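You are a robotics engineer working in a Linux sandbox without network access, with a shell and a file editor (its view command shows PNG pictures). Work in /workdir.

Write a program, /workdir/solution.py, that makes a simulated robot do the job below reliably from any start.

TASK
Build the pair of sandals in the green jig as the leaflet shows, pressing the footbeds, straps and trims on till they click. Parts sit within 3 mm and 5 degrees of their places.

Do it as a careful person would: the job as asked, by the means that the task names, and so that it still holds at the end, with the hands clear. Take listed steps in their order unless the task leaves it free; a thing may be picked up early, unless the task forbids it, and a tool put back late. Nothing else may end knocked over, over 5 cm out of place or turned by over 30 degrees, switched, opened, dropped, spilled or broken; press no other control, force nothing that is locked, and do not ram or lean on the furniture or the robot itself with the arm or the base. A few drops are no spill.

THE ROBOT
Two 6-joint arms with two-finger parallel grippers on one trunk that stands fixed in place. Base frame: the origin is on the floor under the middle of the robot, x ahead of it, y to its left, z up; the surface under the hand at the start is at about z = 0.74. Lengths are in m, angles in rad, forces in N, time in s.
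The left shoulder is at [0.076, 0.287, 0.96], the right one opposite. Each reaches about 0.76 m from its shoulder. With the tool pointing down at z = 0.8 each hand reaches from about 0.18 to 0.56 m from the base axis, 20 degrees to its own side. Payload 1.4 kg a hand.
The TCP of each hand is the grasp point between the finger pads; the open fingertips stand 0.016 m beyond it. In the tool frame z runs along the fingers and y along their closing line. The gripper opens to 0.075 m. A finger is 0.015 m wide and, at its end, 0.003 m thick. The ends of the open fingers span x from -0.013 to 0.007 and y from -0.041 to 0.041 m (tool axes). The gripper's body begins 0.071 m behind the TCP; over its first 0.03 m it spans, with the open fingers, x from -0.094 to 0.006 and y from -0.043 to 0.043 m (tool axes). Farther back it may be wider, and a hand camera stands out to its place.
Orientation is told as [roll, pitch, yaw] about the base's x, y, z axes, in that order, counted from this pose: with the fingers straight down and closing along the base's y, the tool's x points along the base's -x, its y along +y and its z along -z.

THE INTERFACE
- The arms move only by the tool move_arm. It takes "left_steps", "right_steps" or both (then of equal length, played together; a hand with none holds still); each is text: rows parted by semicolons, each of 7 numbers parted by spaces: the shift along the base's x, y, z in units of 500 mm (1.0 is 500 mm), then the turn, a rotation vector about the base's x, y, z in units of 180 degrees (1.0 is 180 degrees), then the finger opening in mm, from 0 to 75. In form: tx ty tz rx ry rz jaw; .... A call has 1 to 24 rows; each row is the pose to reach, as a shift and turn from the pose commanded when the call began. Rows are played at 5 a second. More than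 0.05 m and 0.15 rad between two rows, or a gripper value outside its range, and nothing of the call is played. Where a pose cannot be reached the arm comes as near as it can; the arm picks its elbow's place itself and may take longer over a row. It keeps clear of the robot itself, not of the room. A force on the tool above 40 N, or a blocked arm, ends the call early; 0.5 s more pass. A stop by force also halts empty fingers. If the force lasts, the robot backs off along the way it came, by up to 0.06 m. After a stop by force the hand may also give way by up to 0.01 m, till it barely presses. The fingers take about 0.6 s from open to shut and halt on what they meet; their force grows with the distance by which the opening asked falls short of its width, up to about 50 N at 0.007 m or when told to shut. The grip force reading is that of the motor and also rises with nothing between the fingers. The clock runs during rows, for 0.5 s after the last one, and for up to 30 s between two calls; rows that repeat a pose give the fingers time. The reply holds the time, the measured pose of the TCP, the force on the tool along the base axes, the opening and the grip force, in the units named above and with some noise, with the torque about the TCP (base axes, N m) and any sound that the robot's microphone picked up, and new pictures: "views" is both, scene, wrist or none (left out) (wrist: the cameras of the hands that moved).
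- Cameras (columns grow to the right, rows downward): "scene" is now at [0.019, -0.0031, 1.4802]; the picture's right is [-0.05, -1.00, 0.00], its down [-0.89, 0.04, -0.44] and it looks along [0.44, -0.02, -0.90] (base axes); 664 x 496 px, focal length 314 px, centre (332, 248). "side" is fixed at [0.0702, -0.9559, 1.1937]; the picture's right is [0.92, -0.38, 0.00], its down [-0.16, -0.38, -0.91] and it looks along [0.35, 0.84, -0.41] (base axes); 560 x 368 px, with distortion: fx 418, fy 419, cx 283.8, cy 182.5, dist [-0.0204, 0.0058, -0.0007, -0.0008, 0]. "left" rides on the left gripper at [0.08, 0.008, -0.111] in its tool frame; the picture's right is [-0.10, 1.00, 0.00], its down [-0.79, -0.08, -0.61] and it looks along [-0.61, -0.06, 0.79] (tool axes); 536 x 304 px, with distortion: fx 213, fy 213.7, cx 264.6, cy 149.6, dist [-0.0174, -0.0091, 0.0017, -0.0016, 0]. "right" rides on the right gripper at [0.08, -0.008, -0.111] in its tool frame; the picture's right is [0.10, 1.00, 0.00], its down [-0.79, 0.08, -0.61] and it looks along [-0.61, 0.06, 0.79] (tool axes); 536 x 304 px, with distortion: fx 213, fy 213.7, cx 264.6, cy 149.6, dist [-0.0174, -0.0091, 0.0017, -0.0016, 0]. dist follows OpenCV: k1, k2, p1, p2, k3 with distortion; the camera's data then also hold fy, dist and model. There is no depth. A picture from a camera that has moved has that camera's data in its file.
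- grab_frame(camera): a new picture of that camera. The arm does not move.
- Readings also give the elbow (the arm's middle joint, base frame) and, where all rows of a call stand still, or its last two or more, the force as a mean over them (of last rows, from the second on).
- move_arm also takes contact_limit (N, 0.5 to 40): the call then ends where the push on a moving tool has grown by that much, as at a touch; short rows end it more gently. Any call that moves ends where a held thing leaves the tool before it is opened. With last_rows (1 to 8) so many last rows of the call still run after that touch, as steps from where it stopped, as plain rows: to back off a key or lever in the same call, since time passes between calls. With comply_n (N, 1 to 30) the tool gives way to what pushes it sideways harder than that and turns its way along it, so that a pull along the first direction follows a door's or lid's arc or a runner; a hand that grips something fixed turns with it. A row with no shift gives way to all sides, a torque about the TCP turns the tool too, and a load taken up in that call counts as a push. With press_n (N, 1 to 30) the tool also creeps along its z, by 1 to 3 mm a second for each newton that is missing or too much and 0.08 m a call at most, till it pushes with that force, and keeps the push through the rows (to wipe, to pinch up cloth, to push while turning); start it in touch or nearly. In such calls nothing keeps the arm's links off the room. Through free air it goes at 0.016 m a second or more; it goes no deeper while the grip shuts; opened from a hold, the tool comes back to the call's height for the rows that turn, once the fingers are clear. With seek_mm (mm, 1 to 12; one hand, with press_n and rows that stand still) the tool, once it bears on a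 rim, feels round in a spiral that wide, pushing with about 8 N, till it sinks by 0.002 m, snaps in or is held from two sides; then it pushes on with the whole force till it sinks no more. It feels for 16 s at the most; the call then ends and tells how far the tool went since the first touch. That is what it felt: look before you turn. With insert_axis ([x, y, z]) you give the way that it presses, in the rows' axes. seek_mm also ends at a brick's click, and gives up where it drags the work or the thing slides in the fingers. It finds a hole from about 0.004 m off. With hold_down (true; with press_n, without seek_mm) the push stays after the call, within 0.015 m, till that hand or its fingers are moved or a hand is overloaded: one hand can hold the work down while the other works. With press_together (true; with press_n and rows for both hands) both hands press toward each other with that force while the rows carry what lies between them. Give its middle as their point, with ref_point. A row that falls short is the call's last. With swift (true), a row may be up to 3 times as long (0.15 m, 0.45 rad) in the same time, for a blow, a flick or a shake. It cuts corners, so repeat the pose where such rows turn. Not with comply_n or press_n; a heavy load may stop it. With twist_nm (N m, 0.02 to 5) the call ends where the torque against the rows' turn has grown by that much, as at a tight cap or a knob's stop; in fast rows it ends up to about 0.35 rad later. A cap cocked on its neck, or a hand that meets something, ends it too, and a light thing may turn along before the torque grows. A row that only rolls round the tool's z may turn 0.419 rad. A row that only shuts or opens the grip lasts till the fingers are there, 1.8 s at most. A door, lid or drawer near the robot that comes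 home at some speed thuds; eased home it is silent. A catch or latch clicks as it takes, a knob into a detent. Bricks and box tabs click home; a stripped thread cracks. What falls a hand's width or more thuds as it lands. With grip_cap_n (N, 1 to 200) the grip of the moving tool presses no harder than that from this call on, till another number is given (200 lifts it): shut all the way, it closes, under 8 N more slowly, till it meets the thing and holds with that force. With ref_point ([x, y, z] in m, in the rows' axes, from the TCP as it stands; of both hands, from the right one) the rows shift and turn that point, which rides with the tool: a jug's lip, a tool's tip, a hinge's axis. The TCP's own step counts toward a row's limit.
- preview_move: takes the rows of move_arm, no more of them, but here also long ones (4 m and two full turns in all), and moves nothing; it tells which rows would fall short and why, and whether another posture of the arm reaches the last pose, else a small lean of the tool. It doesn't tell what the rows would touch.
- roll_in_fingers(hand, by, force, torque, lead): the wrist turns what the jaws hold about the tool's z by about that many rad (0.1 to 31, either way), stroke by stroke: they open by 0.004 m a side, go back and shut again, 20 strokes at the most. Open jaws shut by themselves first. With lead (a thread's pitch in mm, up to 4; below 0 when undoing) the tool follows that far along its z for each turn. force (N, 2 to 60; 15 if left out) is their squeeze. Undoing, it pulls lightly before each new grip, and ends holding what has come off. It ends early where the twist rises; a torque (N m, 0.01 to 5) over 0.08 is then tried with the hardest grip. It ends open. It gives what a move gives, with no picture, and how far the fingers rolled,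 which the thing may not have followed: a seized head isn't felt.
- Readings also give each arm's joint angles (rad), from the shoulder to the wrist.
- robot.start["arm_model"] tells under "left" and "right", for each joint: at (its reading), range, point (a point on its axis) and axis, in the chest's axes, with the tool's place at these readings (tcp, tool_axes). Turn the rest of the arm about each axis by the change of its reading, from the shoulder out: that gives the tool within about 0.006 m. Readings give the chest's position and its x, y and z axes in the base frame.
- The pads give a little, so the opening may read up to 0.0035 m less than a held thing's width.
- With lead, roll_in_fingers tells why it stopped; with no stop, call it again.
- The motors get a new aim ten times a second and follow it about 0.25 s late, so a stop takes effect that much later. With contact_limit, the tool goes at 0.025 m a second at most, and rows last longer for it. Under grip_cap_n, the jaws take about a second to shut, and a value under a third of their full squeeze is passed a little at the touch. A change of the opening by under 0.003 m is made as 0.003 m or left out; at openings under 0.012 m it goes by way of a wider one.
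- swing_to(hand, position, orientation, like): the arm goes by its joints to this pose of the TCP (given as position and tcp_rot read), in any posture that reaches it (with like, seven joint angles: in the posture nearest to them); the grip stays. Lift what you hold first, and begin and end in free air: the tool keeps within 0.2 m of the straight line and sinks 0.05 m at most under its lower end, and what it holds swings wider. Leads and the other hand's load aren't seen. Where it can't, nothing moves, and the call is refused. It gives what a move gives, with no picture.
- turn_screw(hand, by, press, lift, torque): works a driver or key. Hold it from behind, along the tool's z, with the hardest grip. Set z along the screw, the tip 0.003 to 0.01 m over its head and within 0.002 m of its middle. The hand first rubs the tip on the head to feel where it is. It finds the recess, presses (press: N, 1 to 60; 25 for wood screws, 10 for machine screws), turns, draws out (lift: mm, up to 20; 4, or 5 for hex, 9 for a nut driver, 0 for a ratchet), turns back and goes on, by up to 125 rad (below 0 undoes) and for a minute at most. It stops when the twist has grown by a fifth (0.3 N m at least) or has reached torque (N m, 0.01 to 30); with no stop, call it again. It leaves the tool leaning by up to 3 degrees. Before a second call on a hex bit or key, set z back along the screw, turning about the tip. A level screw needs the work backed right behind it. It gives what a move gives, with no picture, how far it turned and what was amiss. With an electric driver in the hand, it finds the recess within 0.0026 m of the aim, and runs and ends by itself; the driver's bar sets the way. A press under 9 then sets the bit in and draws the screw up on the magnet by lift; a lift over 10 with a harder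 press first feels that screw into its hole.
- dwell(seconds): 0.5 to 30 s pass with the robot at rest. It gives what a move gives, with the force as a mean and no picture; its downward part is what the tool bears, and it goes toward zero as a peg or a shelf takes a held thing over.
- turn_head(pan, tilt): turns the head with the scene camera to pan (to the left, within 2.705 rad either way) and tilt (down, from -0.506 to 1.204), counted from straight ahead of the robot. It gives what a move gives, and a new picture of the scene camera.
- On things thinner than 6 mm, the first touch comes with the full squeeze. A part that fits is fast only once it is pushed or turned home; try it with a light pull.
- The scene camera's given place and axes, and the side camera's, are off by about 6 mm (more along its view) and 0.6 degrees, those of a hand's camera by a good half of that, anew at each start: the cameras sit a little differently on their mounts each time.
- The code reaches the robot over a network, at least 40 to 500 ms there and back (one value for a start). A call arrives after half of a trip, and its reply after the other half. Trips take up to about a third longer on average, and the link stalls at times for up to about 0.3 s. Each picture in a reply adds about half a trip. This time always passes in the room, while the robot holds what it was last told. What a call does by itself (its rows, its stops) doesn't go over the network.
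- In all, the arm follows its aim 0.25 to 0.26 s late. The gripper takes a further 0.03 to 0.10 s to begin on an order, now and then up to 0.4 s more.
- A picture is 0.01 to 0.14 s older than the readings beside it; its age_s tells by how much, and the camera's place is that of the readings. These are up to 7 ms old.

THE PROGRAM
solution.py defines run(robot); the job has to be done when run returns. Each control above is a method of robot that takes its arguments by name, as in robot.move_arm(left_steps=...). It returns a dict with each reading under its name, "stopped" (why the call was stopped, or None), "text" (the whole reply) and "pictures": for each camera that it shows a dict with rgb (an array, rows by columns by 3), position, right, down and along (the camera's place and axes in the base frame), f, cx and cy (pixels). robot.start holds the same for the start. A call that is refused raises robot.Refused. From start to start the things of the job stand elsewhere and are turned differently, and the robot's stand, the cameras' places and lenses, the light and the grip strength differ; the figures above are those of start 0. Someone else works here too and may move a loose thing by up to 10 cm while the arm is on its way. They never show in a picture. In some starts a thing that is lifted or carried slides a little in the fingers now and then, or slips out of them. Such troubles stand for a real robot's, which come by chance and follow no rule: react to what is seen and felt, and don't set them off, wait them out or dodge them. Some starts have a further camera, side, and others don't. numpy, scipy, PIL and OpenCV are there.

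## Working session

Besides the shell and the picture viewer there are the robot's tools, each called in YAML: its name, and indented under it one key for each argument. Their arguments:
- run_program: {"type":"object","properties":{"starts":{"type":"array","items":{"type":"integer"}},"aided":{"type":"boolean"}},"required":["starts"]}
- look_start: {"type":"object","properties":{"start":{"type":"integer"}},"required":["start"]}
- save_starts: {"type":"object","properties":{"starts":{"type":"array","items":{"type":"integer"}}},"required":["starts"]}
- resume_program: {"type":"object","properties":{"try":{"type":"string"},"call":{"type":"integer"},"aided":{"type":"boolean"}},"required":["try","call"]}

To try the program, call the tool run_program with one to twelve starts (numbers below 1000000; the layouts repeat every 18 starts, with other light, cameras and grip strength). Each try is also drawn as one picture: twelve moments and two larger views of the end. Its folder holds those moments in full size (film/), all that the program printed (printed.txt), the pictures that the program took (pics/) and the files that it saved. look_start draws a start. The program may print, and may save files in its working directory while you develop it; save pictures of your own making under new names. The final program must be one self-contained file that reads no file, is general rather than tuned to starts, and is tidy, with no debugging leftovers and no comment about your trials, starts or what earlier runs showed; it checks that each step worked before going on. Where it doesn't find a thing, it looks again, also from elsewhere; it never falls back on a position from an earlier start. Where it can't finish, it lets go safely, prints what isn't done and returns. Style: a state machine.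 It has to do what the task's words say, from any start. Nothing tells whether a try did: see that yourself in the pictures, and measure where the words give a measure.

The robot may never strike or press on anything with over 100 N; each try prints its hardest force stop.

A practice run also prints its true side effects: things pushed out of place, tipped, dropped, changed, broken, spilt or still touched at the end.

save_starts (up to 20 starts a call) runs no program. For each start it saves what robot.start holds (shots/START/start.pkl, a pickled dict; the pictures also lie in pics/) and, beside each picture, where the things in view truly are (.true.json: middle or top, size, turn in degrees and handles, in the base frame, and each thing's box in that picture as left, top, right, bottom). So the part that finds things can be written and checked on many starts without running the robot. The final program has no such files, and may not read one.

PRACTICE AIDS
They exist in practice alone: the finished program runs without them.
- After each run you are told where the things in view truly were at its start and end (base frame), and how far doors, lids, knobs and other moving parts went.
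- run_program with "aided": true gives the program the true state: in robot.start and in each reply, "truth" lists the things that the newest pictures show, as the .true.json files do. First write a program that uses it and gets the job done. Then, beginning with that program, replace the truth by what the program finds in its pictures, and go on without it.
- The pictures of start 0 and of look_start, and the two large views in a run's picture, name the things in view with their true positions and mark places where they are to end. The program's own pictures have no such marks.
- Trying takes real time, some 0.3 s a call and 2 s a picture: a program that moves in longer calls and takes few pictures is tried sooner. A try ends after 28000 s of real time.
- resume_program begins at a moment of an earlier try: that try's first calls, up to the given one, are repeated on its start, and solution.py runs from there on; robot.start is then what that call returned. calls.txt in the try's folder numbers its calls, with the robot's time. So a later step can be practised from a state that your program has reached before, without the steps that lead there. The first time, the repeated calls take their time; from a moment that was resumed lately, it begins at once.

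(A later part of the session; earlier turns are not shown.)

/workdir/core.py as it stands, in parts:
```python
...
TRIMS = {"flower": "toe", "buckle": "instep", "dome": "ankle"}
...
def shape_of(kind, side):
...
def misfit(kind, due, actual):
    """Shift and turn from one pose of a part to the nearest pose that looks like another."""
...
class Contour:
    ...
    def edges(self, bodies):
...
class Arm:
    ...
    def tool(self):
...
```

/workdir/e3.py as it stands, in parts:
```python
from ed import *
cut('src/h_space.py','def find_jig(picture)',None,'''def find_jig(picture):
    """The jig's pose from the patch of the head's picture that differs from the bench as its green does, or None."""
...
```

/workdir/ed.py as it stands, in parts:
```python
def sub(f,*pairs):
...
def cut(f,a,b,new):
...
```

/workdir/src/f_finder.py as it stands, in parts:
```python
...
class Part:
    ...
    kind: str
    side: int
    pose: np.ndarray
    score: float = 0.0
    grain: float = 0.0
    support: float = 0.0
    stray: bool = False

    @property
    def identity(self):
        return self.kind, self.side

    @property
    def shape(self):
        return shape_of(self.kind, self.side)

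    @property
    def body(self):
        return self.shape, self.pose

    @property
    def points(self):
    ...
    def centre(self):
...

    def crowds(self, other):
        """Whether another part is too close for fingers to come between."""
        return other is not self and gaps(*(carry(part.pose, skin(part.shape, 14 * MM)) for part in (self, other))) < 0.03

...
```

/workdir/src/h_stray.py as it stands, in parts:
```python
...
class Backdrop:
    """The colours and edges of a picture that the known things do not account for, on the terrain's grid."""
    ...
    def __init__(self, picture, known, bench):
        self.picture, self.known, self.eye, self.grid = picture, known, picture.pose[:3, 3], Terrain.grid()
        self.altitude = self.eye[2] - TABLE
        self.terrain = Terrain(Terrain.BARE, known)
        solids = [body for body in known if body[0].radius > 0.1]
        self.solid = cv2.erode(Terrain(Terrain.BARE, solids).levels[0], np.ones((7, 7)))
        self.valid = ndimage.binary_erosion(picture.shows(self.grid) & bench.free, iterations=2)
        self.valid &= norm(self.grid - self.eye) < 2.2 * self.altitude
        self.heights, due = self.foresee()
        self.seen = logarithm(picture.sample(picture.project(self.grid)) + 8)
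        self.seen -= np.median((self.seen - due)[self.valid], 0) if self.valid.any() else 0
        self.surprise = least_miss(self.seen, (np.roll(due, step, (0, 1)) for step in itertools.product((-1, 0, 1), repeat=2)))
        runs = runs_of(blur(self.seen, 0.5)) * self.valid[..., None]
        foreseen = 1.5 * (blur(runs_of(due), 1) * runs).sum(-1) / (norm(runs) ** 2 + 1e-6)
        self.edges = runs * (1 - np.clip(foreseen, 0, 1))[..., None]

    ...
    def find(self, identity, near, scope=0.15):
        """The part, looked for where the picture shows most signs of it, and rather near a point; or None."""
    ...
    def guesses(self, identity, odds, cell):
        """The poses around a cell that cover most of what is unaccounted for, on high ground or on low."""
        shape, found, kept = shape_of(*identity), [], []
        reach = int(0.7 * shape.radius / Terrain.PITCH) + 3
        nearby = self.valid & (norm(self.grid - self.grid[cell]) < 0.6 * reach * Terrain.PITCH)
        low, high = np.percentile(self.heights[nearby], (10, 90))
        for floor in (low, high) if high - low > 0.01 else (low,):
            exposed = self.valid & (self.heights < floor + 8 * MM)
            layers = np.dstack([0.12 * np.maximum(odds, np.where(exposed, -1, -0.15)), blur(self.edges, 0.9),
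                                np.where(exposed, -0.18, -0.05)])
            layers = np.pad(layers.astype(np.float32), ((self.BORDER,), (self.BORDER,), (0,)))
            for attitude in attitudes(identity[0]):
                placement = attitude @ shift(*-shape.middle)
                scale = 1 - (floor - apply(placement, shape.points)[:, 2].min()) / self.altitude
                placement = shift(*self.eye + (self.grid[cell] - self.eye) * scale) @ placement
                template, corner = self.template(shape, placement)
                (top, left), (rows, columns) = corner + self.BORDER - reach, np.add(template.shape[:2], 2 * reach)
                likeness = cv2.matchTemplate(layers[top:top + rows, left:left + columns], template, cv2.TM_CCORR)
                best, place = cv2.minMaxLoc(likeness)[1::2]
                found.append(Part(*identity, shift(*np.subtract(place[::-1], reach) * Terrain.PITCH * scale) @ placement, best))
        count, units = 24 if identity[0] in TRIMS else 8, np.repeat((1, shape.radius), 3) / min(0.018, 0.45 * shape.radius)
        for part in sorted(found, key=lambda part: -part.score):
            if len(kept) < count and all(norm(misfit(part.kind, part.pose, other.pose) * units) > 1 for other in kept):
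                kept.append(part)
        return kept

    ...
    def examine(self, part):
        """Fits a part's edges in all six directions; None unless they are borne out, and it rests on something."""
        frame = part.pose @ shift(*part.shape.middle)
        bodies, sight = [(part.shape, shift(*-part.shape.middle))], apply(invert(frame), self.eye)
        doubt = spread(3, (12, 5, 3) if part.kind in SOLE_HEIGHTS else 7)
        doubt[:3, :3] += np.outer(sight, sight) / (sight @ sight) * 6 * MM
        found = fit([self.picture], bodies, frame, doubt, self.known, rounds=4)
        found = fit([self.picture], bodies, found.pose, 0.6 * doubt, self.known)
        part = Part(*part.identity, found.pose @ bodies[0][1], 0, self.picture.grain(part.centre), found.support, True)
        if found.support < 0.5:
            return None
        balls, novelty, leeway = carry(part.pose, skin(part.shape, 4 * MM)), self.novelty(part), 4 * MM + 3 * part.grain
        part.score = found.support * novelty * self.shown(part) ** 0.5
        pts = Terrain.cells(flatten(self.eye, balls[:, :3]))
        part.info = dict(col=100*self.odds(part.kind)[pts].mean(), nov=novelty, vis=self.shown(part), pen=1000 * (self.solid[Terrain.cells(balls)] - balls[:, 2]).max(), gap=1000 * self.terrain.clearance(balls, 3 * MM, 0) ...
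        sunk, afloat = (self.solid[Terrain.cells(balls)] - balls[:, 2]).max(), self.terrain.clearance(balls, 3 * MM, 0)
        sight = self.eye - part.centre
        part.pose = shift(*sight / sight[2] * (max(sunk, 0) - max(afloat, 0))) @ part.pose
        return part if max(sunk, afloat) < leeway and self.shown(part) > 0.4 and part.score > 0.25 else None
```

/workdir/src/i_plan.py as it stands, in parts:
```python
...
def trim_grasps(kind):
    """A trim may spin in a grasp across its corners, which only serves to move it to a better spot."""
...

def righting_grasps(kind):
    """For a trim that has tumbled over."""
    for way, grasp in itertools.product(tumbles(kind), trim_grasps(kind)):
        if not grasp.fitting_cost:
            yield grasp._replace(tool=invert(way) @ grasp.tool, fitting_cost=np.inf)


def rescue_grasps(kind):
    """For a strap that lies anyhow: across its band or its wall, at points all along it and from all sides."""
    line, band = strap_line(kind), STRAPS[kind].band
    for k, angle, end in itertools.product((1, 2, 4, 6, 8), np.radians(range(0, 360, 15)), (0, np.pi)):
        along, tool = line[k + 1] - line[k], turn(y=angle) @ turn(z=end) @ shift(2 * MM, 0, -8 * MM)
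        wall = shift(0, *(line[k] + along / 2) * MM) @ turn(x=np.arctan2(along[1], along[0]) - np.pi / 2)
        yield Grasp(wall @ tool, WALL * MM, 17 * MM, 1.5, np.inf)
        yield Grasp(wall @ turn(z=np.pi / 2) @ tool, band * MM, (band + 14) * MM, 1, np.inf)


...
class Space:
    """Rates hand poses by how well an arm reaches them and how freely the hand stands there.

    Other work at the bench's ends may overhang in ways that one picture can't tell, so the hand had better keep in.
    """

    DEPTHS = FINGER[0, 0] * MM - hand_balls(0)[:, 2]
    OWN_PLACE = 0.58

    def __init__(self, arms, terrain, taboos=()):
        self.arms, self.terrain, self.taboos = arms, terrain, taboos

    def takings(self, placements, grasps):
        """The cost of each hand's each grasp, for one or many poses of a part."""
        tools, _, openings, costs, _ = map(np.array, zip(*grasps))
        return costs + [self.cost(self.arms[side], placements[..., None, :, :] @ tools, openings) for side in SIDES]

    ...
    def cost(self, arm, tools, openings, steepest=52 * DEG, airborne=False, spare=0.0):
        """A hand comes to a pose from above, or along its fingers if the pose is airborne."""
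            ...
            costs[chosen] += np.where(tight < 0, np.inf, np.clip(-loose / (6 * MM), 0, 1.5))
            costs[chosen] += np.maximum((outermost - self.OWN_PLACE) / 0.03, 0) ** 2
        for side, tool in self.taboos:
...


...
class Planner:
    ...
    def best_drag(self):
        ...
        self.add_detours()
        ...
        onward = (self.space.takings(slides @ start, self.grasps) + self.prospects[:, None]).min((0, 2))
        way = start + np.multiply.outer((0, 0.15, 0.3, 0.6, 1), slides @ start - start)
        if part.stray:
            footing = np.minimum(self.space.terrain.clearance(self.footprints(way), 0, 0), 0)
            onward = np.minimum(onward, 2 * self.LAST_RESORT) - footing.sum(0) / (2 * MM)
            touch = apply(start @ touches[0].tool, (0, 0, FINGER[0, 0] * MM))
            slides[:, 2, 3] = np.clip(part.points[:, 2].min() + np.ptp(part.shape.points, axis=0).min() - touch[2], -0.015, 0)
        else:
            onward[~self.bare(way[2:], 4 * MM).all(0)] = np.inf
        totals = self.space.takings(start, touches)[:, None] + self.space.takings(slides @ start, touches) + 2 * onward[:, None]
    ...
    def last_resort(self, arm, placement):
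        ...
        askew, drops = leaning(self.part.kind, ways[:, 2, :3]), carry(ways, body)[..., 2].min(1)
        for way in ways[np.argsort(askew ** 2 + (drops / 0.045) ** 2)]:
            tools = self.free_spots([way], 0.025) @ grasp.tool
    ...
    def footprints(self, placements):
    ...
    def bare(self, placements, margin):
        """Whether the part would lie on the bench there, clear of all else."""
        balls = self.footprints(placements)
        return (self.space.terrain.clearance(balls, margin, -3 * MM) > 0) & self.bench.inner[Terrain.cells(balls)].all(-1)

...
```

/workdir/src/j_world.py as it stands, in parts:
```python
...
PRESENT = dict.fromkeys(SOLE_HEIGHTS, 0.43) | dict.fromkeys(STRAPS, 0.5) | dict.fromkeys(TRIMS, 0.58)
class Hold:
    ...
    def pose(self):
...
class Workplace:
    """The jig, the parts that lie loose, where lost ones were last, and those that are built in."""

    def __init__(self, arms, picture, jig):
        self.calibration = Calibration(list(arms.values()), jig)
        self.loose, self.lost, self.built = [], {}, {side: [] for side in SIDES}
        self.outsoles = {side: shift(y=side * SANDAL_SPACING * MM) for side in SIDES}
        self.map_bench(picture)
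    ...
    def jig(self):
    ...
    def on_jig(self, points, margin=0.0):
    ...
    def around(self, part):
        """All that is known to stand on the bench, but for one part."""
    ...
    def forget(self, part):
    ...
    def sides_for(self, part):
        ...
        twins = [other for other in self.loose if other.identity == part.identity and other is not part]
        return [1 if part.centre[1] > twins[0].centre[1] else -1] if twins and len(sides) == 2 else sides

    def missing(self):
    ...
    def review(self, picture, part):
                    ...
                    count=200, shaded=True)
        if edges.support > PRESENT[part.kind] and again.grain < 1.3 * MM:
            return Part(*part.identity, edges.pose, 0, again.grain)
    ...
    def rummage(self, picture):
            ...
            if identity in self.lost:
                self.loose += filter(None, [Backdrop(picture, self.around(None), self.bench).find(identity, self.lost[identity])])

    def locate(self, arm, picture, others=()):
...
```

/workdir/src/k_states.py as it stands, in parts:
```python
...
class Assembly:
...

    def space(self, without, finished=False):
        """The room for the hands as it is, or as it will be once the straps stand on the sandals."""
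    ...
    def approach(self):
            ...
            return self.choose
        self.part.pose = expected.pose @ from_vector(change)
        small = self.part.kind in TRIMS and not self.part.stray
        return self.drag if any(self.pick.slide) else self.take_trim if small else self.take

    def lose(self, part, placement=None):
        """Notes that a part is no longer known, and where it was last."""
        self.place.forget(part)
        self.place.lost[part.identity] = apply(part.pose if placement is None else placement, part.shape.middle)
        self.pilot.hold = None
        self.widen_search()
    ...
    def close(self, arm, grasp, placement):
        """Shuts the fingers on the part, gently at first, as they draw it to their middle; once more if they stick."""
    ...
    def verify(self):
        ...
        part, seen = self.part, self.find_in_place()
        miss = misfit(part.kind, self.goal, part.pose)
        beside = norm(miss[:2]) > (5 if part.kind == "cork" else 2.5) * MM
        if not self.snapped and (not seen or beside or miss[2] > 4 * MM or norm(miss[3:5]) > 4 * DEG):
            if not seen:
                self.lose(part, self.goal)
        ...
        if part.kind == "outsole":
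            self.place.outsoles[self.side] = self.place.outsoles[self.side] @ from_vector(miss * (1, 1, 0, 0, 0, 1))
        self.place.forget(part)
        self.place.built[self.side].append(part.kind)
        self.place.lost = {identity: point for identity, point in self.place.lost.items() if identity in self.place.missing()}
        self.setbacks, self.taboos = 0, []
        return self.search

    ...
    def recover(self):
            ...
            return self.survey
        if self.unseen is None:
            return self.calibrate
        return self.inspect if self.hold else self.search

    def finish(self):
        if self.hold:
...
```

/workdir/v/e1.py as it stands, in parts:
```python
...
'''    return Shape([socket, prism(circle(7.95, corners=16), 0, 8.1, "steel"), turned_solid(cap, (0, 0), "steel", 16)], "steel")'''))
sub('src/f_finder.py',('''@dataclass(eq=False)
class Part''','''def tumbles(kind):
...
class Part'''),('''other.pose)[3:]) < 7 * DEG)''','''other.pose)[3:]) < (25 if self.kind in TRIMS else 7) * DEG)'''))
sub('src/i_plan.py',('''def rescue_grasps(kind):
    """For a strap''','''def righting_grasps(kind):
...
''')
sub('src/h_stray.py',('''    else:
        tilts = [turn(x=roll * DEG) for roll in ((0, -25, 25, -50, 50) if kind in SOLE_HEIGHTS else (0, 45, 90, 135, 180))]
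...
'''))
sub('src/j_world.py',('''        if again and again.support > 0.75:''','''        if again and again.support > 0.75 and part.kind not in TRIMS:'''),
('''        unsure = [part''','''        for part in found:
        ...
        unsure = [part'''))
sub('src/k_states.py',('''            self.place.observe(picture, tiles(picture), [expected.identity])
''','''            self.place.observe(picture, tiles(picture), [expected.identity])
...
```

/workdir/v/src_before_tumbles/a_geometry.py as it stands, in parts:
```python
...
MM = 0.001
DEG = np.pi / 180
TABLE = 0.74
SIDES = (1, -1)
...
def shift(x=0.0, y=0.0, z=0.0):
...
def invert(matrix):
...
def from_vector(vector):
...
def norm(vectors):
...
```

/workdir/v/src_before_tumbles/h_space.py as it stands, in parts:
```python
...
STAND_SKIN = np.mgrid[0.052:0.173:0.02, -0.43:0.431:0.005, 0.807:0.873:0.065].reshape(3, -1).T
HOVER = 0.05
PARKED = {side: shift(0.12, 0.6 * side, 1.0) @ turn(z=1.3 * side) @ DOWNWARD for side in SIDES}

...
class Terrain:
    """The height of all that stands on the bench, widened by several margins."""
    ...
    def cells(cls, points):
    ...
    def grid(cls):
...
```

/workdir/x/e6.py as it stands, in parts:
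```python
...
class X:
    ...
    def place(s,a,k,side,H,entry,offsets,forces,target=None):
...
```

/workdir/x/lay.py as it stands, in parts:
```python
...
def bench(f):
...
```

```bash
cd /workdir && python3 - <<'EOF'
from ed import *
cut('src/i_plan.py','def righting_grasps(kind):','def rescue_grasps(kind):','''def righting_grasps(kind):
    """For a trim on its edge or upside down: the usual grasps, swung about the line along which the fingers close."""
    pivot = shift(z=shape_of(kind, 1).points[:, 2].max() / 2)
    for grasp, angle in itertools.product(trim_grasps(kind), np.radians([90, 180, 270])):
        swing = from_vector(np.r_[0, 0, 0, grasp.tool[:3, 1] * angle])
        yield grasp._replace(tool=pivot @ swing @ invert(pivot) @ grasp.tool, fitting_cost=np.inf)


''')
sub('src/i_plan.py',
('np.argsort(askew ** 2 + (drops / 0.045) ** 2)','np.argsort(askew + (2 * drops / self.part.shape.radius) ** 2)'),
('''        balls = self.footprints(placements)
        return (self.space''','''        balls = self.footprints(placements) * (1, 1, 0, 1) + (0, 0, TABLE, 0)
        return (self.space'''),
('''        way = start + np.multiply.outer((0, 0.15, 0.3, 0.6, 1), slides @ start - start)
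''','''        way = start + np.multiply.outer((0, 0.15, 0.3, 0.6, 1, 1.5), slides @ start - start)
'''),
('''            onward = np.minimum(onward, 2 * self.LAST_RESORT) - footing.sum(0) / (2 * MM)
''','''            onward = np.minimum(onward, 2 * self.LAST_RESORT) - footing.sum(0) / (2 * MM)
            onward[~(self.bench.free & (self.bench.inner > 0))[Terrain.cells(self.footprints(way[3:]))].all((0, 2))] = np.inf
'''),
('self.bare(way[2:], 4 * MM)','self.bare(way[2:-1], 4 * MM)'),
)
sub('src/h_stray.py',
('''        self.valid &= norm(self.grid - self.eye) < 2.2 * self.altitude
''','''        self.valid &= (norm(self.grid - self.eye) < 2.2 * self.altitude) & (abs(self.grid[..., 1]) < OWN_PLACE)
'''),
('''        low, high = np.percentile(self.heights[nearby], (10, 90))
''','''        low, high = np.percentile(self.heights[nearby], (10, 90)) if nearby.any() else (0, 0)
'''),
('''        sunk, afloat =''','''        part.score += 0.1 * (part.kind in TRIMS and part.pose[2, 2] > 0.9 and part.score > 0.25)
        sunk, afloat ='''),
)
sub('src/h_space.py',('HOVER = 0.05\n','HOVER, OWN_PLACE = 0.05, 0.58\n'))
sub('src/i_plan.py',('    OWN_PLACE = 0.58\n',''),('self.OWN_PLACE','OWN_PLACE'))
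sub('src/j_world.py',
('''        self.loose, self.lost, self.built = [], {}, {side: [] for side in SIDES}
''','''        self.loose, self.lost, self.mirages, self.built = [], {}, [], {side: [] for side in SIDES}
'''),
('''"""The jig, the parts that lie loose, where lost ones were last, and those that are built in."""''','''"""The jig, the loose parts, where lost ones were last, sightings that came to nothing, and what is built in."""'''),
('''                self.loose += filter(None, [Backdrop(picture, self.around(None), self.bench).find(identity, self.lost[identity])])
''','''                part = Backdrop(picture, self.around(None), self.bench).find(identity, self.lost[identity])
                if part and not (part.distant and any(map(part.overlaps, self.mirages))):
                    self.loose.append(part)
'''),
('''        return [1 if part.centre[1] > twins[0].centre[1] else -1] if twins and len(sides) == 2 else sides
''','''        divide = self.jig[1, 3] if self.on_jig(part.centre) else twins[0].centre[1] if twins else None
        return sides if divide is None or len(sides) < 2 else [1 if part.centre[1] > divide else -1]
'''),
('if edges.support > PRESENT[part.kind] and again.grain < 1.3 * MM:','if edges.support > PRESENT[part.kind] and not again.distant:'),
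)
sub('src/f_finder.py',
('''    def crowds(self, other):''','''    @property
    def distant(self):
        return self.grain > 1.3 * MM

    def crowds(self, other):'''))
sub('src/k_states.py',
('''        self.part.pose = expected.pose @ from_vector(change)
''','''        self.part.pose = expected.pose @ from_vector(change)
        if self.seated and self.pushes < 2 and not self.early:
            self.pushes += 1
            return self.verify
'''),
('''    def space(self, without''','''    @property
    def seated(self):
        miss = misfit(self.part.kind, self.goal, self.part.pose)
        return norm(miss[:2]) < (5 if self.part.kind == "cork" else 2.5) * MM and miss[2] < 4 * MM and norm(miss[3:5]) < 4 * DEG

    def space(self, without'''),
('''        miss = misfit(part.kind, self.goal, part.pose)
        beside = norm(miss[:2]) > (5 if part.kind == "cork" else 2.5) * MM
        if not self.snapped and (not seen or beside or miss[2] > 4 * MM or norm(miss[3:5]) > 4 * DEG):
''','''        if not self.snapped and not (seen and self.seated):
'''),
('''            self.place.outsoles[self.side] = self.place.outsoles[self.side] @ from_vector(miss * (1, 1, 0, 0, 0, 1))
''','''            play = misfit(part.kind, self.goal, part.pose) * (1, 1, 0, 0, 0, 1)
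            self.place.outsoles[self.side] = self.place.outsoles[self.side] @ from_vector(play)
'''),
('''        self.place.forget(part)
        self.place.lost[part.identity]''','''        self.place.forget(part)
        self.place.mirages += [part] * (part.stray and part.distant and placement is None)
        self.place.lost[part.identity]'''),
('''        if self.unseen is None:
            return self.calibrate
''','''        if self.unseen is None:
            return self.calibrate
        if self.part in self.place.loose and self.part.stray and self.part.distant:
            self.lose(self.part)
'''),
)
EOF
grep -n "def from_vector" -A8 src/a_geometry.py; grep -n "sides_for" src/*.py
```

```text
53:def from_vector(vector):
54-    return shift(*vector[:3]) @ turn(*vector[3:])
55-
56-
57-def to_vector(matrix):
58-    return np.r_[matrix[:3, 3], Rotation.from_matrix(matrix[:3, :3]).as_rotvec()]
59-
60-
61-def offset(start, end):
src/j_world.py:125:    def sides_for(self, part):
src/k_states.py:181:               for side in self.place.sides_for(part)]
src/k_states.py:199:            yield part, self.place.sides_for(part)[0], True, lambda plan: plan.early_pick(self.space([plan.part]))
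```

```bash
cd /workdir && python3 - <<'EOF'
from ed import *
sub('src/k_states.py',
('''        self.setbacks, self.taboos = 0, []
''','''        self.setbacks, self.taboos, self.snaps = 0, [], self.rig.snaps
'''))
EOF
./mk.sh "TRIMTEST=6" && cat x/t1.py | head -40
```

```text
from lay import *
import types
s=start(0);arms={sd:Arm(sd,s) for sd in SIDES};P=Picture(s['pictures']['scene']);J=find_jig(P);B=Bench(P);B.explain(JIG,J)
loose=layout(0)
for p in loose:B.explain(*p.body)
T=Terrain(B.ground,[(JIG,J)]+[p.body for p in loose if p.kind in TRIMS])
print(J[:3,3],[p.centre for p in loose if p.kind in TRIMS])
for k in TRIMS:
 for yaw in (0,1,2):
  for way in list(tumbles(k))[:2]:
    t=time.time();p=Part(k,1,shift(.38,.33,TABLE)@turn(z=yaw)@way,stray=True);S=Space(arms,T);goal=J@shift(y=.058)@seat(k)
    pl=Planner(S,B,p,goal,grasps_of(k,1)+S.rescues(p));pick=pl.best_pick()
    if not pick: print(k,'none');continue
    tool=p.pose@pick.grasp.tool
    pl=Planner(S,B,p,goal,grasps_of(k,1)+[pick.grasp._replace(cost=np.inf)]);st=pl.next_step(pick.arm.side,True);r=pl.last_resort(pick.arm,p.pose);q=r@invert(pick.grasp.tool)
    print(k,'take tilt %.0f'%np.degrees(np.arccos(-tool[2,2])),st and st.action,'put tilt %.0f'%np.degrees(np.arccos(-r[2,2])),'left %.0f'%np.degrees(np.arccos(q[2,2])),'drop %.1f'%((apply(q,p.shape.points)[:,2].min()-TABLE)*1000),r[:3,3]*1000,'%.1f'%(time.time()-t))
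```

```bash
cd /workdir/x && OMP_NUM_THREADS=1 python3 t1.py
```

```text
[ 0.4 -0.   0.7] [array([0.3, 0.1, 0.7]), array([ 0.2, -0.1,  0.7]), array([ 0.2, -0.1,  0.7]), array([ 0.2, -0.2,  0.7]), array([ 0.3, -0.1,  0.7])]
flower take tilt 44 None put tilt 40 left 96 drop 1.0 [266.  307.8 765. ] 3.2
flower take tilt 30 None put tilt 48 left 12 drop 1.8 [284.2 175.6 756.5] 3.0
flower take tilt 44 None put tilt 40 left 96 drop 1.0 [266.  307.8 765. ] 3.0
flower take tilt 38 None put tilt 44 left 8 drop 1.0 [336.7 188.3 755.8] 3.1
flower take tilt 44 None put tilt 40 left 96 drop 1.0 [266.  307.8 765. ] 3.4
flower take tilt 37 None put tilt 36 left 17 drop 1.0 [267.8 309.  758.4] 3.2
buckle take tilt 44 None put tilt 40 left 96 drop 1.0 [266.4 308.1 767.2] 2.2
buckle take tilt 30 None put tilt 48 left 12 drop 2.1 [284.3 175.9 756.5] 2.1
buckle take tilt 38 None put tilt 48 left 94 drop 1.0 [337.1 185.6 763.6] 1.9
buckle take tilt 38 None put tilt 44 left 8 drop 1.2 [284.3 175.9 755.8] 2.4
buckle take tilt 37 None put tilt 40 left 103 drop 1.0 [266.2 307.9 765.3] 2.8
buckle take tilt 37 None put tilt 36 left 17 drop 1.0 [268.  309.1 758.1] 2.3
dome take tilt 45 None put tilt 36 left 99 drop 1.0 [258.  229.4 760.6] 3.6
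dome take tilt 30 None put tilt 48 left 12 drop 1.0 [337.  186.5 757. ] 3.1
dome take tilt 45 None put tilt 36 left 99 drop 1.0 [258.  229.4 760.5] 3.0
dome take tilt 38 None put tilt 48 left 4 drop 1.6 [284.  175.  756.5] 3.0
dome take tilt 45 None put tilt 36 left 99 drop 1.0 [258.  229.4 760.5] 3.1
dome take tilt 45 None put tilt 36 left 9 drop 1.0 [259.9 234.  759.6] 3.1
```

run_program:
  starts: [156,157,158,159,160,161]
  aided: true

```text
start 156: the program crashed; ended at 299 s after 95 calls; force stops 0; side effects: sp toe trim left is still touched; picture: runs/037_start156/film.png
truly, at the start (base frame, m): left outsole middle [0.37, 0.137, 0.757], turned -89.0 degrees; left cork platform middle [0.417, -0.353, 0.75], turned 97.0 degrees; right outsole middle [0.403, -0.229, 0.757], turned -88.0 degrees; right cork platform middle [0.453, 0.288, 0.75], turned 99.0 degrees; left footbed middle [0.419, 0.495, 0.745], turned 20.0 degrees; toe strap middle [0.267, 0.251, 0.752], turned 130.0 degrees; leather flower middle [0.179, 0.279, 0.745], turned 157.0 degrees; instep strap middle [0.198, 0.161, 0.753], turned 175.0 degrees; dress buckle middle [0.193, -0.149, 0.744], turned -30.0 degrees; ankle strap middle [0.232, 0.439, 0.751], turned 74.0 degrees; dome stud middle [0.245, 0.354, 0.746], turned -133.0 degrees; right footbed middle [0.357, -0.517, 0.745], turned 108.0 degrees; toe strap middle [0.213, -0.27, 0.752], turned 22.0 degrees; leather flower middle [0.208, -0.343, 0.745], turned -177.0 degrees; instep strap middle [0.182, -0.447, 0.753], turned 91.0 degrees; dress buckle middle [0.18, 0.012, 0.744], turned 141.0 degrees
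truly, at the end (base frame, m): left outsole middle [0.37, 0.137, 0.757], turned -89.0 degrees; left cork platform middle [0.417, -0.353, 0.75], turned 97.0 degrees; right outsole middle [0.403, -0.229, 0.757], turned -88.0 degrees; right cork platform middle [0.453, 0.288, 0.75], turned 99.0 degrees; left footbed middle [0.419, 0.495, 0.745], turned 20.0 degrees; toe strap middle [0.267, 0.251, 0.752], turned 130.0 degrees; leather flower middle [0.291, 0.342, 0.758], turned -93.0 degrees; instep strap middle [0.198, 0.161, 0.753], turned 175.0 degrees; dress buckle middle [0.193, -0.149, 0.744], turned -30.0 degrees; ankle strap middle [0.23, 0.44, 0.751], turned 74.0 degrees; dome stud middle [0.245, 0.354, 0.746], turned -133.0 degrees; right footbed middle [0.357, -0.517, 0.745], turned 108.0 degrees; toe strap middle [0.213, -0.27, 0.752], turned 22.0 degrees; leather flower middle [0.208, -0.343, 0.745], turned -177.0 degrees; instep strap middle [0.182, -0.447, 0.753], turned 91.0 degrees; dress buckle middle [0.18, 0.012, 0.744], turned 141.0 degrees
Setback: test drop of the flower at [346.4 357.6 799.4]
Setback: the flower is not held as it should be
Traceback (most recent call last):
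  File "solution.py", line 2890, in run
    try: job.run()
         ~~~~~~~^^
  File "solution.py", line 2255, in run
    state = state()
  File "solution.py", line 2801, in g
    try: return f()
                ~^^
  File "solution.py", line 2541, in inspect
    self.put_aside()
    ~~~~~~~~~~~~~~^^
  File "solution.py", line 2553, in put_aside
    self.lose(self.part, hold.pose)
    ~~~~~~~~~^^^^^^^^^^^^^^^^^^^^^^
  File "solution.py", line 2457, in lose
    self.place.mirages += [part] * (part.stray and part.distant and placement is None)
                          ~~~~~~~^~~~~~~~~~~~~~~~~~~~~~~~~~~~~~~~~~~~~~~~~~~~~~~~~~~~~
TypeError: can't multiply sequence by non-int of type 'numpy.bool'

start 157: the program crashed; ended at 228 s after 76 calls; force stops 0; side effects: none; picture: runs/037_start157/film.png
truly, at the start (base frame, m): left outsole middle [0.518, 0.225, 0.757], turned -90.0 degrees; left cork platform middle [0.519, -0.311, 0.75], turned -90.0 degrees; right outsole middle [0.518, -0.185, 0.757], turned -90.0 degrees; right cork platform middle [0.544, 0.348, 0.75], turned -88.0 degrees; left footbed middle [0.549, 0.488, 0.745], turned -86.0 degrees; toe strap middle [0.337, 0.361, 0.761], turned -121.0 degrees; leather flower middle [0.303, 0.143, 0.745], turned 83.0 degrees; instep strap middle [0.345, 0.268, 0.753], turned -8.0 degrees; dress buckle middle [0.313, 0.059, 0.744], turned -119.0 degrees; ankle strap middle [0.362, 0.474, 0.751], turned 34.0 degrees; dome stud middle [0.527, 0.153, 0.746], turned 87.0 degrees; right footbed middle [0.518, -0.415, 0.745], turned -90.0 degrees; toe strap middle [0.336, -0.253, 0.752], turned 22.0 degrees; leather flower middle [0.325, -0.347, 0.745], turned -57.0 degrees; instep strap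 middle [0.339, -0.44, 0.753], turned 4.0 degrees; dress buckle middle [0.313, -0.125, 0.744], turned -115.0 degrees
truly, at the end (base frame, m): 
Setback: test drop of the buckle at [341.2 162.5 838. ]
Setback: the buckle is not held as it should be
Setback: the left arm was stopped: stopped in row 6 (left hand): the held thing left the tool; the commanded pose is now the measured one
Traceback (most recent call last):
  File "solution.py", line 2890, in run
    try: job.run()
         ~~~~~~~^^
  File "solution.py", line 2255, in run
    state = state()
  File "solution.py", line 2801, in g
    try: return f()
                ~^^
  File "solution.py", line 2537, in inspect
    self.put_aside()
    ~~~~~~~~~~~~~~^^
  File "solution.py", line 2553, in put_aside
    self.lose(self.part, hold.pose)
    ~~~~~~~~~^^^^^^^^^^^^^^^^^^^^^^
  File "solution.py", line 2457, in lose
    self.place.mirages += [part] * (part.stray and part.distant and placement is None)
                          ~~~~~~~^~~~~~~~~~~~~~~~~~~~~~~~~~~~~~~~~~~~~~~~~~~~~~~~~~~~~
TypeError: can't multiply sequence by non-int of type 'numpy.bool'

start 158: the program crashed; ended at 317 s after 110 calls; force stops 0; side effects: sp toe trim left is still touched; picture: runs/037_start158/film.png
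truly, at the start (base frame, m): left outsole middle [0.445, 0.11, 0.757], turned -95.0 degrees; left cork platform middle [0.483, -0.406, 0.75], turned -87.0 degrees; right outsole middle [0.444, -0.283, 0.757], turned -96.0 degrees; right cork platform middle [0.605, 0.259, 0.75], turned 101.0 degrees; left footbed middle [0.484, 0.485, 0.745], turned -179.0 degrees; toe strap middle [0.225, 0.248, 0.752], turned -128.0 degrees; leather flower middle [0.322, 0.217, 0.745], turned -161.0 degrees; instep strap middle [0.211, 0.101, 0.753], turned -108.0 degrees; dress buckle middle [0.241, -0.122, 0.744], turned -78.0 degrees; ankle strap middle [0.282, 0.373, 0.751], turned -153.0 degrees; dome stud middle [0.284, 0.16, 0.746], turned 45.0 degrees; right footbed middle [0.562, -0.531, 0.745], turned -92.0 degrees; toe strap middle [0.262, -0.23, 0.752], turned -153.0 degrees; leather flower middle [0.197, -0.19, 0.745], turned -43.0 degrees; instep strap middle [0.333, -0.559, 0.753], turned -4.0 degrees; dress buckle middle [0.253, -0.333, 0.744], turned 95.0 degrees
truly, at the end (base frame, m): left outsole middle [0.445, 0.11, 0.757], turned -95.0 degrees; left cork platform middle [0.483, -0.406, 0.75], turned -87.0 degrees; right outsole middle [0.444, -0.283, 0.757], turned -96.0 degrees; right cork platform middle [0.605, 0.259, 0.75], turned 101.0 degrees; left footbed middle [0.484, 0.485, 0.745], turned -179.0 degrees; toe strap middle [0.225, 0.248, 0.752], turned -128.0 degrees; leather flower middle [0.195, -0.539, 0.754], turned 156.0 degrees; instep strap middle [0.211, 0.101, 0.753], turned -108.0 degrees; dress buckle middle [0.241, -0.122, 0.744], turned -78.0 degrees; ankle strap middle [0.282, 0.373, 0.751], turned -153.0 degrees; dome stud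 middle [0.284, 0.16, 0.746], turned 45.0 degrees; right footbed middle [0.562, -0.531, 0.745], turned -92.0 degrees; toe strap middle [0.262, -0.23, 0.752], turned -153.0 degrees; leather flower middle [0.197, -0.19, 0.745], turned -43.0 degrees; instep strap middle [0.333, -0.559, 0.753], turned -4.0 degrees; dress buckle middle [0.251, -0.321, 0.744], turned 111.0 degrees
Setback: test drop of the flower at [375.8 108.3 789.9]
Setback: the flower is not held as it should be
Setback: test drop of the flower at [ 383.7 -356.1  834.6]
Setback: the flower is not held as it should be
Traceback (most recent call last):
  File "solution.py", line 2890, in run
    try: job.run()
         ~~~~~~~^^
  File "solution.py", line 2255, in run
    state = state()
  File "solution.py", line 2801, in g
    try: return f()
                ~^^
  File "solution.py", line 2541, in inspect
    self.put_aside()
    ~~~~~~~~~~~~~~^^
  File "solution.py", line 2553, in put_aside
    self.lose(self.part, hold.pose)
    ~~~~~~~~~^^^^^^^^^^^^^^^^^^^^^^
  File "solution.py", line 2457, in lose
    self.place.mirages += [part] * (part.stray and part.distant and placement is None)
                          ~~~~~~~^~~~~~~~~~~~~~~~~~~~~~~~~~~~~~~~~~~~~~~~~~~~~~~~~~~~~
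TypeError: can't multiply sequence by non-int of type 'numpy.bool'

start 159: the program crashed; ended at 245 s after 76 calls; force stops 0; side effects: sp toe trim left is still touched; picture: runs/037_start159/film.png
truly, at the start (base frame, m): left outsole middle [0.485, 0.216, 0.757], turned -90.0 degrees; left cork platform middle [0.522, -0.335, 0.75], turned -111.0 degrees; right outsole middle [0.494, -0.157, 0.757], turned -85.0 degrees; right cork platform middle [0.474, 0.334, 0.75], turned -85.0 degrees; left footbed middle [0.59, 0.478, 0.745], turned -91.0 degrees; toe strap middle [0.252, 0.238, 0.752], turned -97.0 degrees; leather flower middle [0.321, 0.235, 0.745], turned 60.0 degrees; instep strap middle [0.271, 0.504, 0.753], turned 102.0 degrees; dress buckle middle [0.328, 0.174, 0.744], turned 154.0 degrees; ankle strap middle [0.299, 0.361, 0.751], turned 72.0 degrees; dome stud middle [0.298, -0.057, 0.746], turned 77.0 degrees; right footbed middle [0.509, -0.496, 0.745], turned -90.0 degrees; toe strap middle [0.312, -0.174, 0.752], turned 70.0 degrees; leather flower middle [0.303, -0.267, 0.745], turned 108.0 degrees; instep strap middle [0.306, -0.382, 0.753], turned -144.0 degrees; dress buckle middle [0.25, -0.015, 0.744], turned 109.0 degrees
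truly, at the end (base frame, m): left outsole middle [0.485, 0.216, 0.757], turned -90.0 degrees; left cork platform middle [0.522, -0.335, 0.75], turned -111.0 degrees; right outsole middle [0.494, -0.157, 0.757], turned -85.0 degrees; right cork platform middle [0.474, 0.333, 0.75], turned -85.0 degrees; left footbed middle [0.59, 0.478, 0.745], turned -91.0 degrees; toe strap middle [0.252, 0.238, 0.752], turned -97.0 degrees; leather flower middle [0.357, 0.538, 0.754], turned -160.0 degrees; instep strap middle [0.271, 0.504, 0.753], turned 102.0 degrees; dress buckle middle [0.328, 0.174, 0.744], turned 154.0 degrees; ankle strap middle [0.299, 0.361, 0.751], turned 72.0 degrees; dome stud middle [0.298, -0.057, 0.746], turned 77.0 degrees; right footbed middle [0.509, -0.496, 0.745], turned -90.0 degrees; toe strap middle [0.312, -0.174, 0.752], turned 70.0 degrees; leather flower middle [0.303, -0.267, 0.745], turned 108.0 degrees; instep strap middle [0.306, -0.382, 0.753], turned -144.0 degrees; dress buckle middle [0.25, -0.015, 0.744], turned 109.0 degrees
Setback: test drop of the flower at [355.8 369.3 832.5]
Setback: the flower is not held as it should be
Traceback (most recent call last):
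  File "solution.py", line 2890, in run
    try: job.run()
         ~~~~~~~^^
  File "solution.py", line 2255, in run
    state = state()
  File "solution.py", line 2801, in g
    try: return f()
                ~^^
  File "solution.py", line 2541, in inspect
    self.put_aside()
    ~~~~~~~~~~~~~~^^
  File "solution.py", line 2553, in put_aside
    self.lose(self.part, hold.pose)
    ~~~~~~~~~^^^^^^^^^^^^^^^^^^^^^^
  File "solution.py", line 2457, in lose
    self.place.mirages += [part] * (part.stray and part.distant and placement is None)
                          ~~~~~~~^~~~~~~~~~~~~~~~~~~~~~~~~~~~~~~~~~~~~~~~~~~~~~~~~~~~~
TypeError: can't multiply sequence by non-int of type 'numpy.bool'

start 160: the program crashed; ended at 251 s after 83 calls; force stops 0; side effects: sp toe trim left is still touched; picture: runs/037_start160/film.png
truly, at the start (base frame, m): left outsole middle [0.418, 0.175, 0.757], turned -90.0 degrees; left cork platform middle [0.418, -0.35, 0.75], turned -90.0 degrees; right outsole middle [0.442, -0.238, 0.757], turned -94.0 degrees; right cork platform middle [0.432, 0.286, 0.75], turned -92.0 degrees; left footbed middle [0.466, 0.481, 0.745], turned 154.0 degrees; toe strap middle [0.226, 0.262, 0.752], turned -62.0 degrees; leather flower middle [0.249, 0.149, 0.745], turned 157.0 degrees; instep strap middle [0.333, 0.488, 0.753], turned -86.0 degrees; dress buckle middle [0.203, -0.129, 0.744], turned 11.0 degrees; ankle strap middle [0.247, 0.367, 0.751], turned 73.0 degrees; dome stud middle [0.236, 0.09, 0.746], turned 109.0 degrees; right footbed middle [0.444, -0.455, 0.745], turned -91.0 degrees; toe strap middle [0.246, -0.214, 0.752], turned 18.0 degrees; leather flower middle [0.289, -0.465, 0.745], turned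 176.0 degrees; instep strap middle [0.292, -0.569, 0.753], turned 89.0 degrees; dress buckle middle [0.199, -0.017, 0.744], turned 80.0 degrees
truly, at the end (base frame, m): left outsole middle [0.418, 0.175, 0.757], turned -90.0 degrees; left cork platform middle [0.418, -0.35, 0.75], turned -90.0 degrees; right outsole middle [0.442, -0.238, 0.757], turned -94.0 degrees; right cork platform middle [0.432, 0.286, 0.75], turned -92.0 degrees; left footbed middle [0.466, 0.481, 0.745], turned 154.0 degrees; toe strap middle [0.226, 0.262, 0.752], turned -62.0 degrees; leather flower middle [0.177, 0.547, 0.753], turned -98.0 degrees; instep strap middle [0.333, 0.489, 0.753], turned -86.0 degrees; dress buckle middle [0.203, -0.129, 0.744], turned 11.0 degrees; ankle strap middle [0.247, 0.367, 0.751], turned 72.0 degrees; dome stud middle [0.236, 0.09, 0.746], turned 109.0 degrees; right footbed middle [0.444, -0.455, 0.745], turned -91.0 degrees; toe strap middle [0.246, -0.214, 0.752], turned 18.0 degrees; leather flower middle [0.289, -0.465, 0.745], turned 176.0 degrees; instep strap middle [0.292, -0.569, 0.753], turned 89.0 degrees; dress buckle middle [0.199, -0.017, 0.744], turned 80.0 degrees
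Setback: test drop of the flower at [322.1 357.2 817.6]
Setback: the flower is not held as it should be
Traceback (most recent call last):
  File "solution.py", line 2890, in run
    try: job.run()
         ~~~~~~~^^
  File "solution.py", line 2255, in run
    state = state()
  File "solution.py", line 2801, in g
    try: return f()
                ~^^
  File "solution.py", line 2541, in inspect
    self.put_aside()
    ~~~~~~~~~~~~~~^^
  File "solution.py", line 2553, in put_aside
    self.lose(self.part, hold.pose)
    ~~~~~~~~~^^^^^^^^^^^^^^^^^^^^^^
  File "solution.py", line 2457, in lose
    self.place.mirages += [part] * (part.stray and part.distant and placement is None)
                          ~~~~~~~^~~~~~~~~~~~~~~~~~~~~~~~~~~~~~~~~~~~~~~~~~~~~~~~~~~~~
TypeError: can't multiply sequence by non-int of type 'numpy.bool'

start 161: the program crashed; ended at 281 s after 89 calls; force stops 0; side effects: sp ankle trim right is still touched; picture: runs/037_start161/film.png
truly, at the start (base frame, m): left outsole middle [0.446, 0.232, 0.757], turned -84.0 degrees; left cork platform middle [0.451, -0.244, 0.75], turned -90.0 degrees; right outsole middle [0.416, -0.12, 0.757], turned -98.0 degrees; right cork platform middle [0.473, 0.373, 0.75], turned -90.0 degrees; left footbed middle [0.401, 0.56, 0.745], turned -89.0 degrees; toe strap middle [0.231, 0.567, 0.752], turned 172.0 degrees; leather flower middle [0.221, 0.477, 0.745], turned -131.0 degrees; instep strap middle [0.301, 0.376, 0.753], turned -76.0 degrees; dress buckle middle [0.209, 0.142, 0.744], turned 171.0 degrees; ankle strap middle [0.215, 0.217, 0.751], turned 110.0 degrees; dome stud middle [0.23, -0.036, 0.746], turned 0.0 degrees; right footbed middle [0.449, -0.397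, 0.745], turned -97.0 degrees; toe strap middle [0.214, -0.363, 0.752], turned 76.0 degrees; leather flower middle [0.199, -0.255, 0.745], turned -15.0 degrees; instep strap middle [0.245, -0.482, 0.753], turned -2.0 degrees; dress buckle middle [0.214, -0.161, 0.744], turned -152.0 degrees
truly, at the end (base frame, m): left outsole middle [0.446, 0.232, 0.757], turned -84.0 degrees; left cork platform middle [0.451, -0.244, 0.75], turned -90.0 degrees; right outsole middle [0.416, -0.12, 0.757], turned -98.0 degrees; right cork platform middle [0.473, 0.373, 0.75], turned -90.0 degrees; left footbed middle [0.401, 0.56, 0.745], turned -89.0 degrees; toe strap middle [0.231, 0.567, 0.752], turned 172.0 degrees; leather flower middle [0.221, 0.477, 0.745], turned -131.0 degrees; instep strap middle [0.301, 0.376, 0.753], turned -76.0 degrees; dress buckle middle [0.209, 0.142, 0.744], turned 171.0 degrees; ankle strap middle [0.215, 0.217, 0.751], turned 110.0 degrees; dome stud middle [0.23, -0.036, 0.746], turned 0.0 degrees; right footbed middle [0.449, -0.397, 0.745], turned -97.0 degrees; toe strap middle [0.214, -0.363, 0.752], turned 76.0 degrees; leather flower middle [0.199, -0.255, 0.745], turned -15.0 degrees; instep strap middle [0.245, -0.482, 0.753], turned -2.0 degrees; dress buckle middle [0.214, -0.161, 0.744], turned -152.0 degrees
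Setback: test drop of the dome at [361.9 165.4 808.2]
Setback: the dome is not held as it should be
Traceback (most recent call last):
  File "solution.py", line 2890, in run
    try: job.run()
         ~~~~~~~^^
  File "solution.py", line 2255, in run
    state = state()
  File "solution.py", line 2801, in g
    try: return f()
                ~^^
  File "solution.py", line 2541, in inspect
    self.put_aside()
    ~~~~~~~~~~~~~~^^
  File "solution.py", line 2553, in put_aside
    self.lose(self.part, hold.pose)
    ~~~~~~~~~^^^^^^^^^^^^^^^^^^^^^^
  File "solution.py", line 2457, in lose
    self.place.mirages += [part] * (part.stray and part.distant and placement is None)
                          ~~~~~~~^~~~~~~~~~~~~~~~~~~~~~~~~~~~~~~~~~~~~~~~~~~~~~~~~~~~~
TypeError: can't multiply sequence by non-int of type 'numpy.bool'
```

```bash
cd /workdir && python3 - <<'EOF'
from ed import *
sub('src/k_states.py',
('''        self.place.mirages += [part] * (part.stray and part.distant and placement is None)
''','''        if part.stray and part.distant:
            self.place.mirages.append(part)
'''))
EOF
./mk.sh "TRIMTEST=6"; cat x/rp.py; grep -v "    fit" runs/037_start157/trace.txt | tail -22 | cut -c1-220
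```

```text
# replay(folder,upto) -> (module, job, tap): replays a log with the run's own solution.py; hook(job,tap,S) may patch things
import sys,os,pickle,importlib.util,hashlib
def load(folder):
    folder='/workdir/runs/'+folder
    spec=importlib.util.spec_from_file_location('sol',folder+'/solution.py');S=importlib.util.module_from_spec(spec);sys.modules['sol']=S;spec.loader.exec_module(S)
    return S,folder
def replay(folder,upto=None,hook=None):
    S,folder=load(folder);tap=S.Tap(None,folder,upto);job=S.Assembly(tap)
    if hook: hook(job,tap,S)
    try: job.run()
    except SystemExit as e: print(e)
    return S,job,tap
  52  166s inspect fit w=27.5 cpu 0
  52  166s CYCLE 0 buckle setbacks 0 true tilt 0
  55  173s recover  cpu 0
  57  176s !! inspect the buckle is not held as it should be
  57  176s inspect  cpu 0
  57  176s recover  cpu 0
  59  180s     rummage buckle None cpu 8
  59  180s search missing buckle cpu 10
  61  194s search missing  cpu 2
  61  194s search missing  cpu 0
  61  194s choose STRAY w 33 buckle side 1 arm 1 at [385.2 193.9 744.2] tilt 20 rss 212 cpu 0
  63  200s     rummage buckle [390.6 194.7 745. ] tilt 176 sc 0.53 sup 0.58 {'col': 21.32, 'nov': 0.91, 'vis': 1.0, 'pen': -4.19, 'gap': 4.19, 'len': 483.38} cpu 4
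  63  200s approach  cpu 6
  63  200s choose STRAY w 33 buckle side 1 arm 1 at [389.8 192.5 745.3] tilt 20 rss 212 cpu 0
  65  208s     rummage buckle [391.  194.4 745. ] tilt 176 sc 0.55 sup 0.60 {'col': 12.91, 'nov': 0.91, 'vis': 1.0, 'pen': -3.54, 'gap': 3.54, 'len': 484.87} cpu 4
  65  208s approach  cpu 7
  70  219s     lower [ 0.6 -0.3  1.9 -6.2 -1.9 -2.5]
  73  224s take  cpu 0
  74  226s !! lift the left arm was stopped: stopped in row 6 (left hand): the held thing left the tool; the commanded pose is now the measured one
  74  226s lift  cpu 0
  76  228s recover  cpu 0
  76  228s inspect fit w=0.0 cpu 0
```

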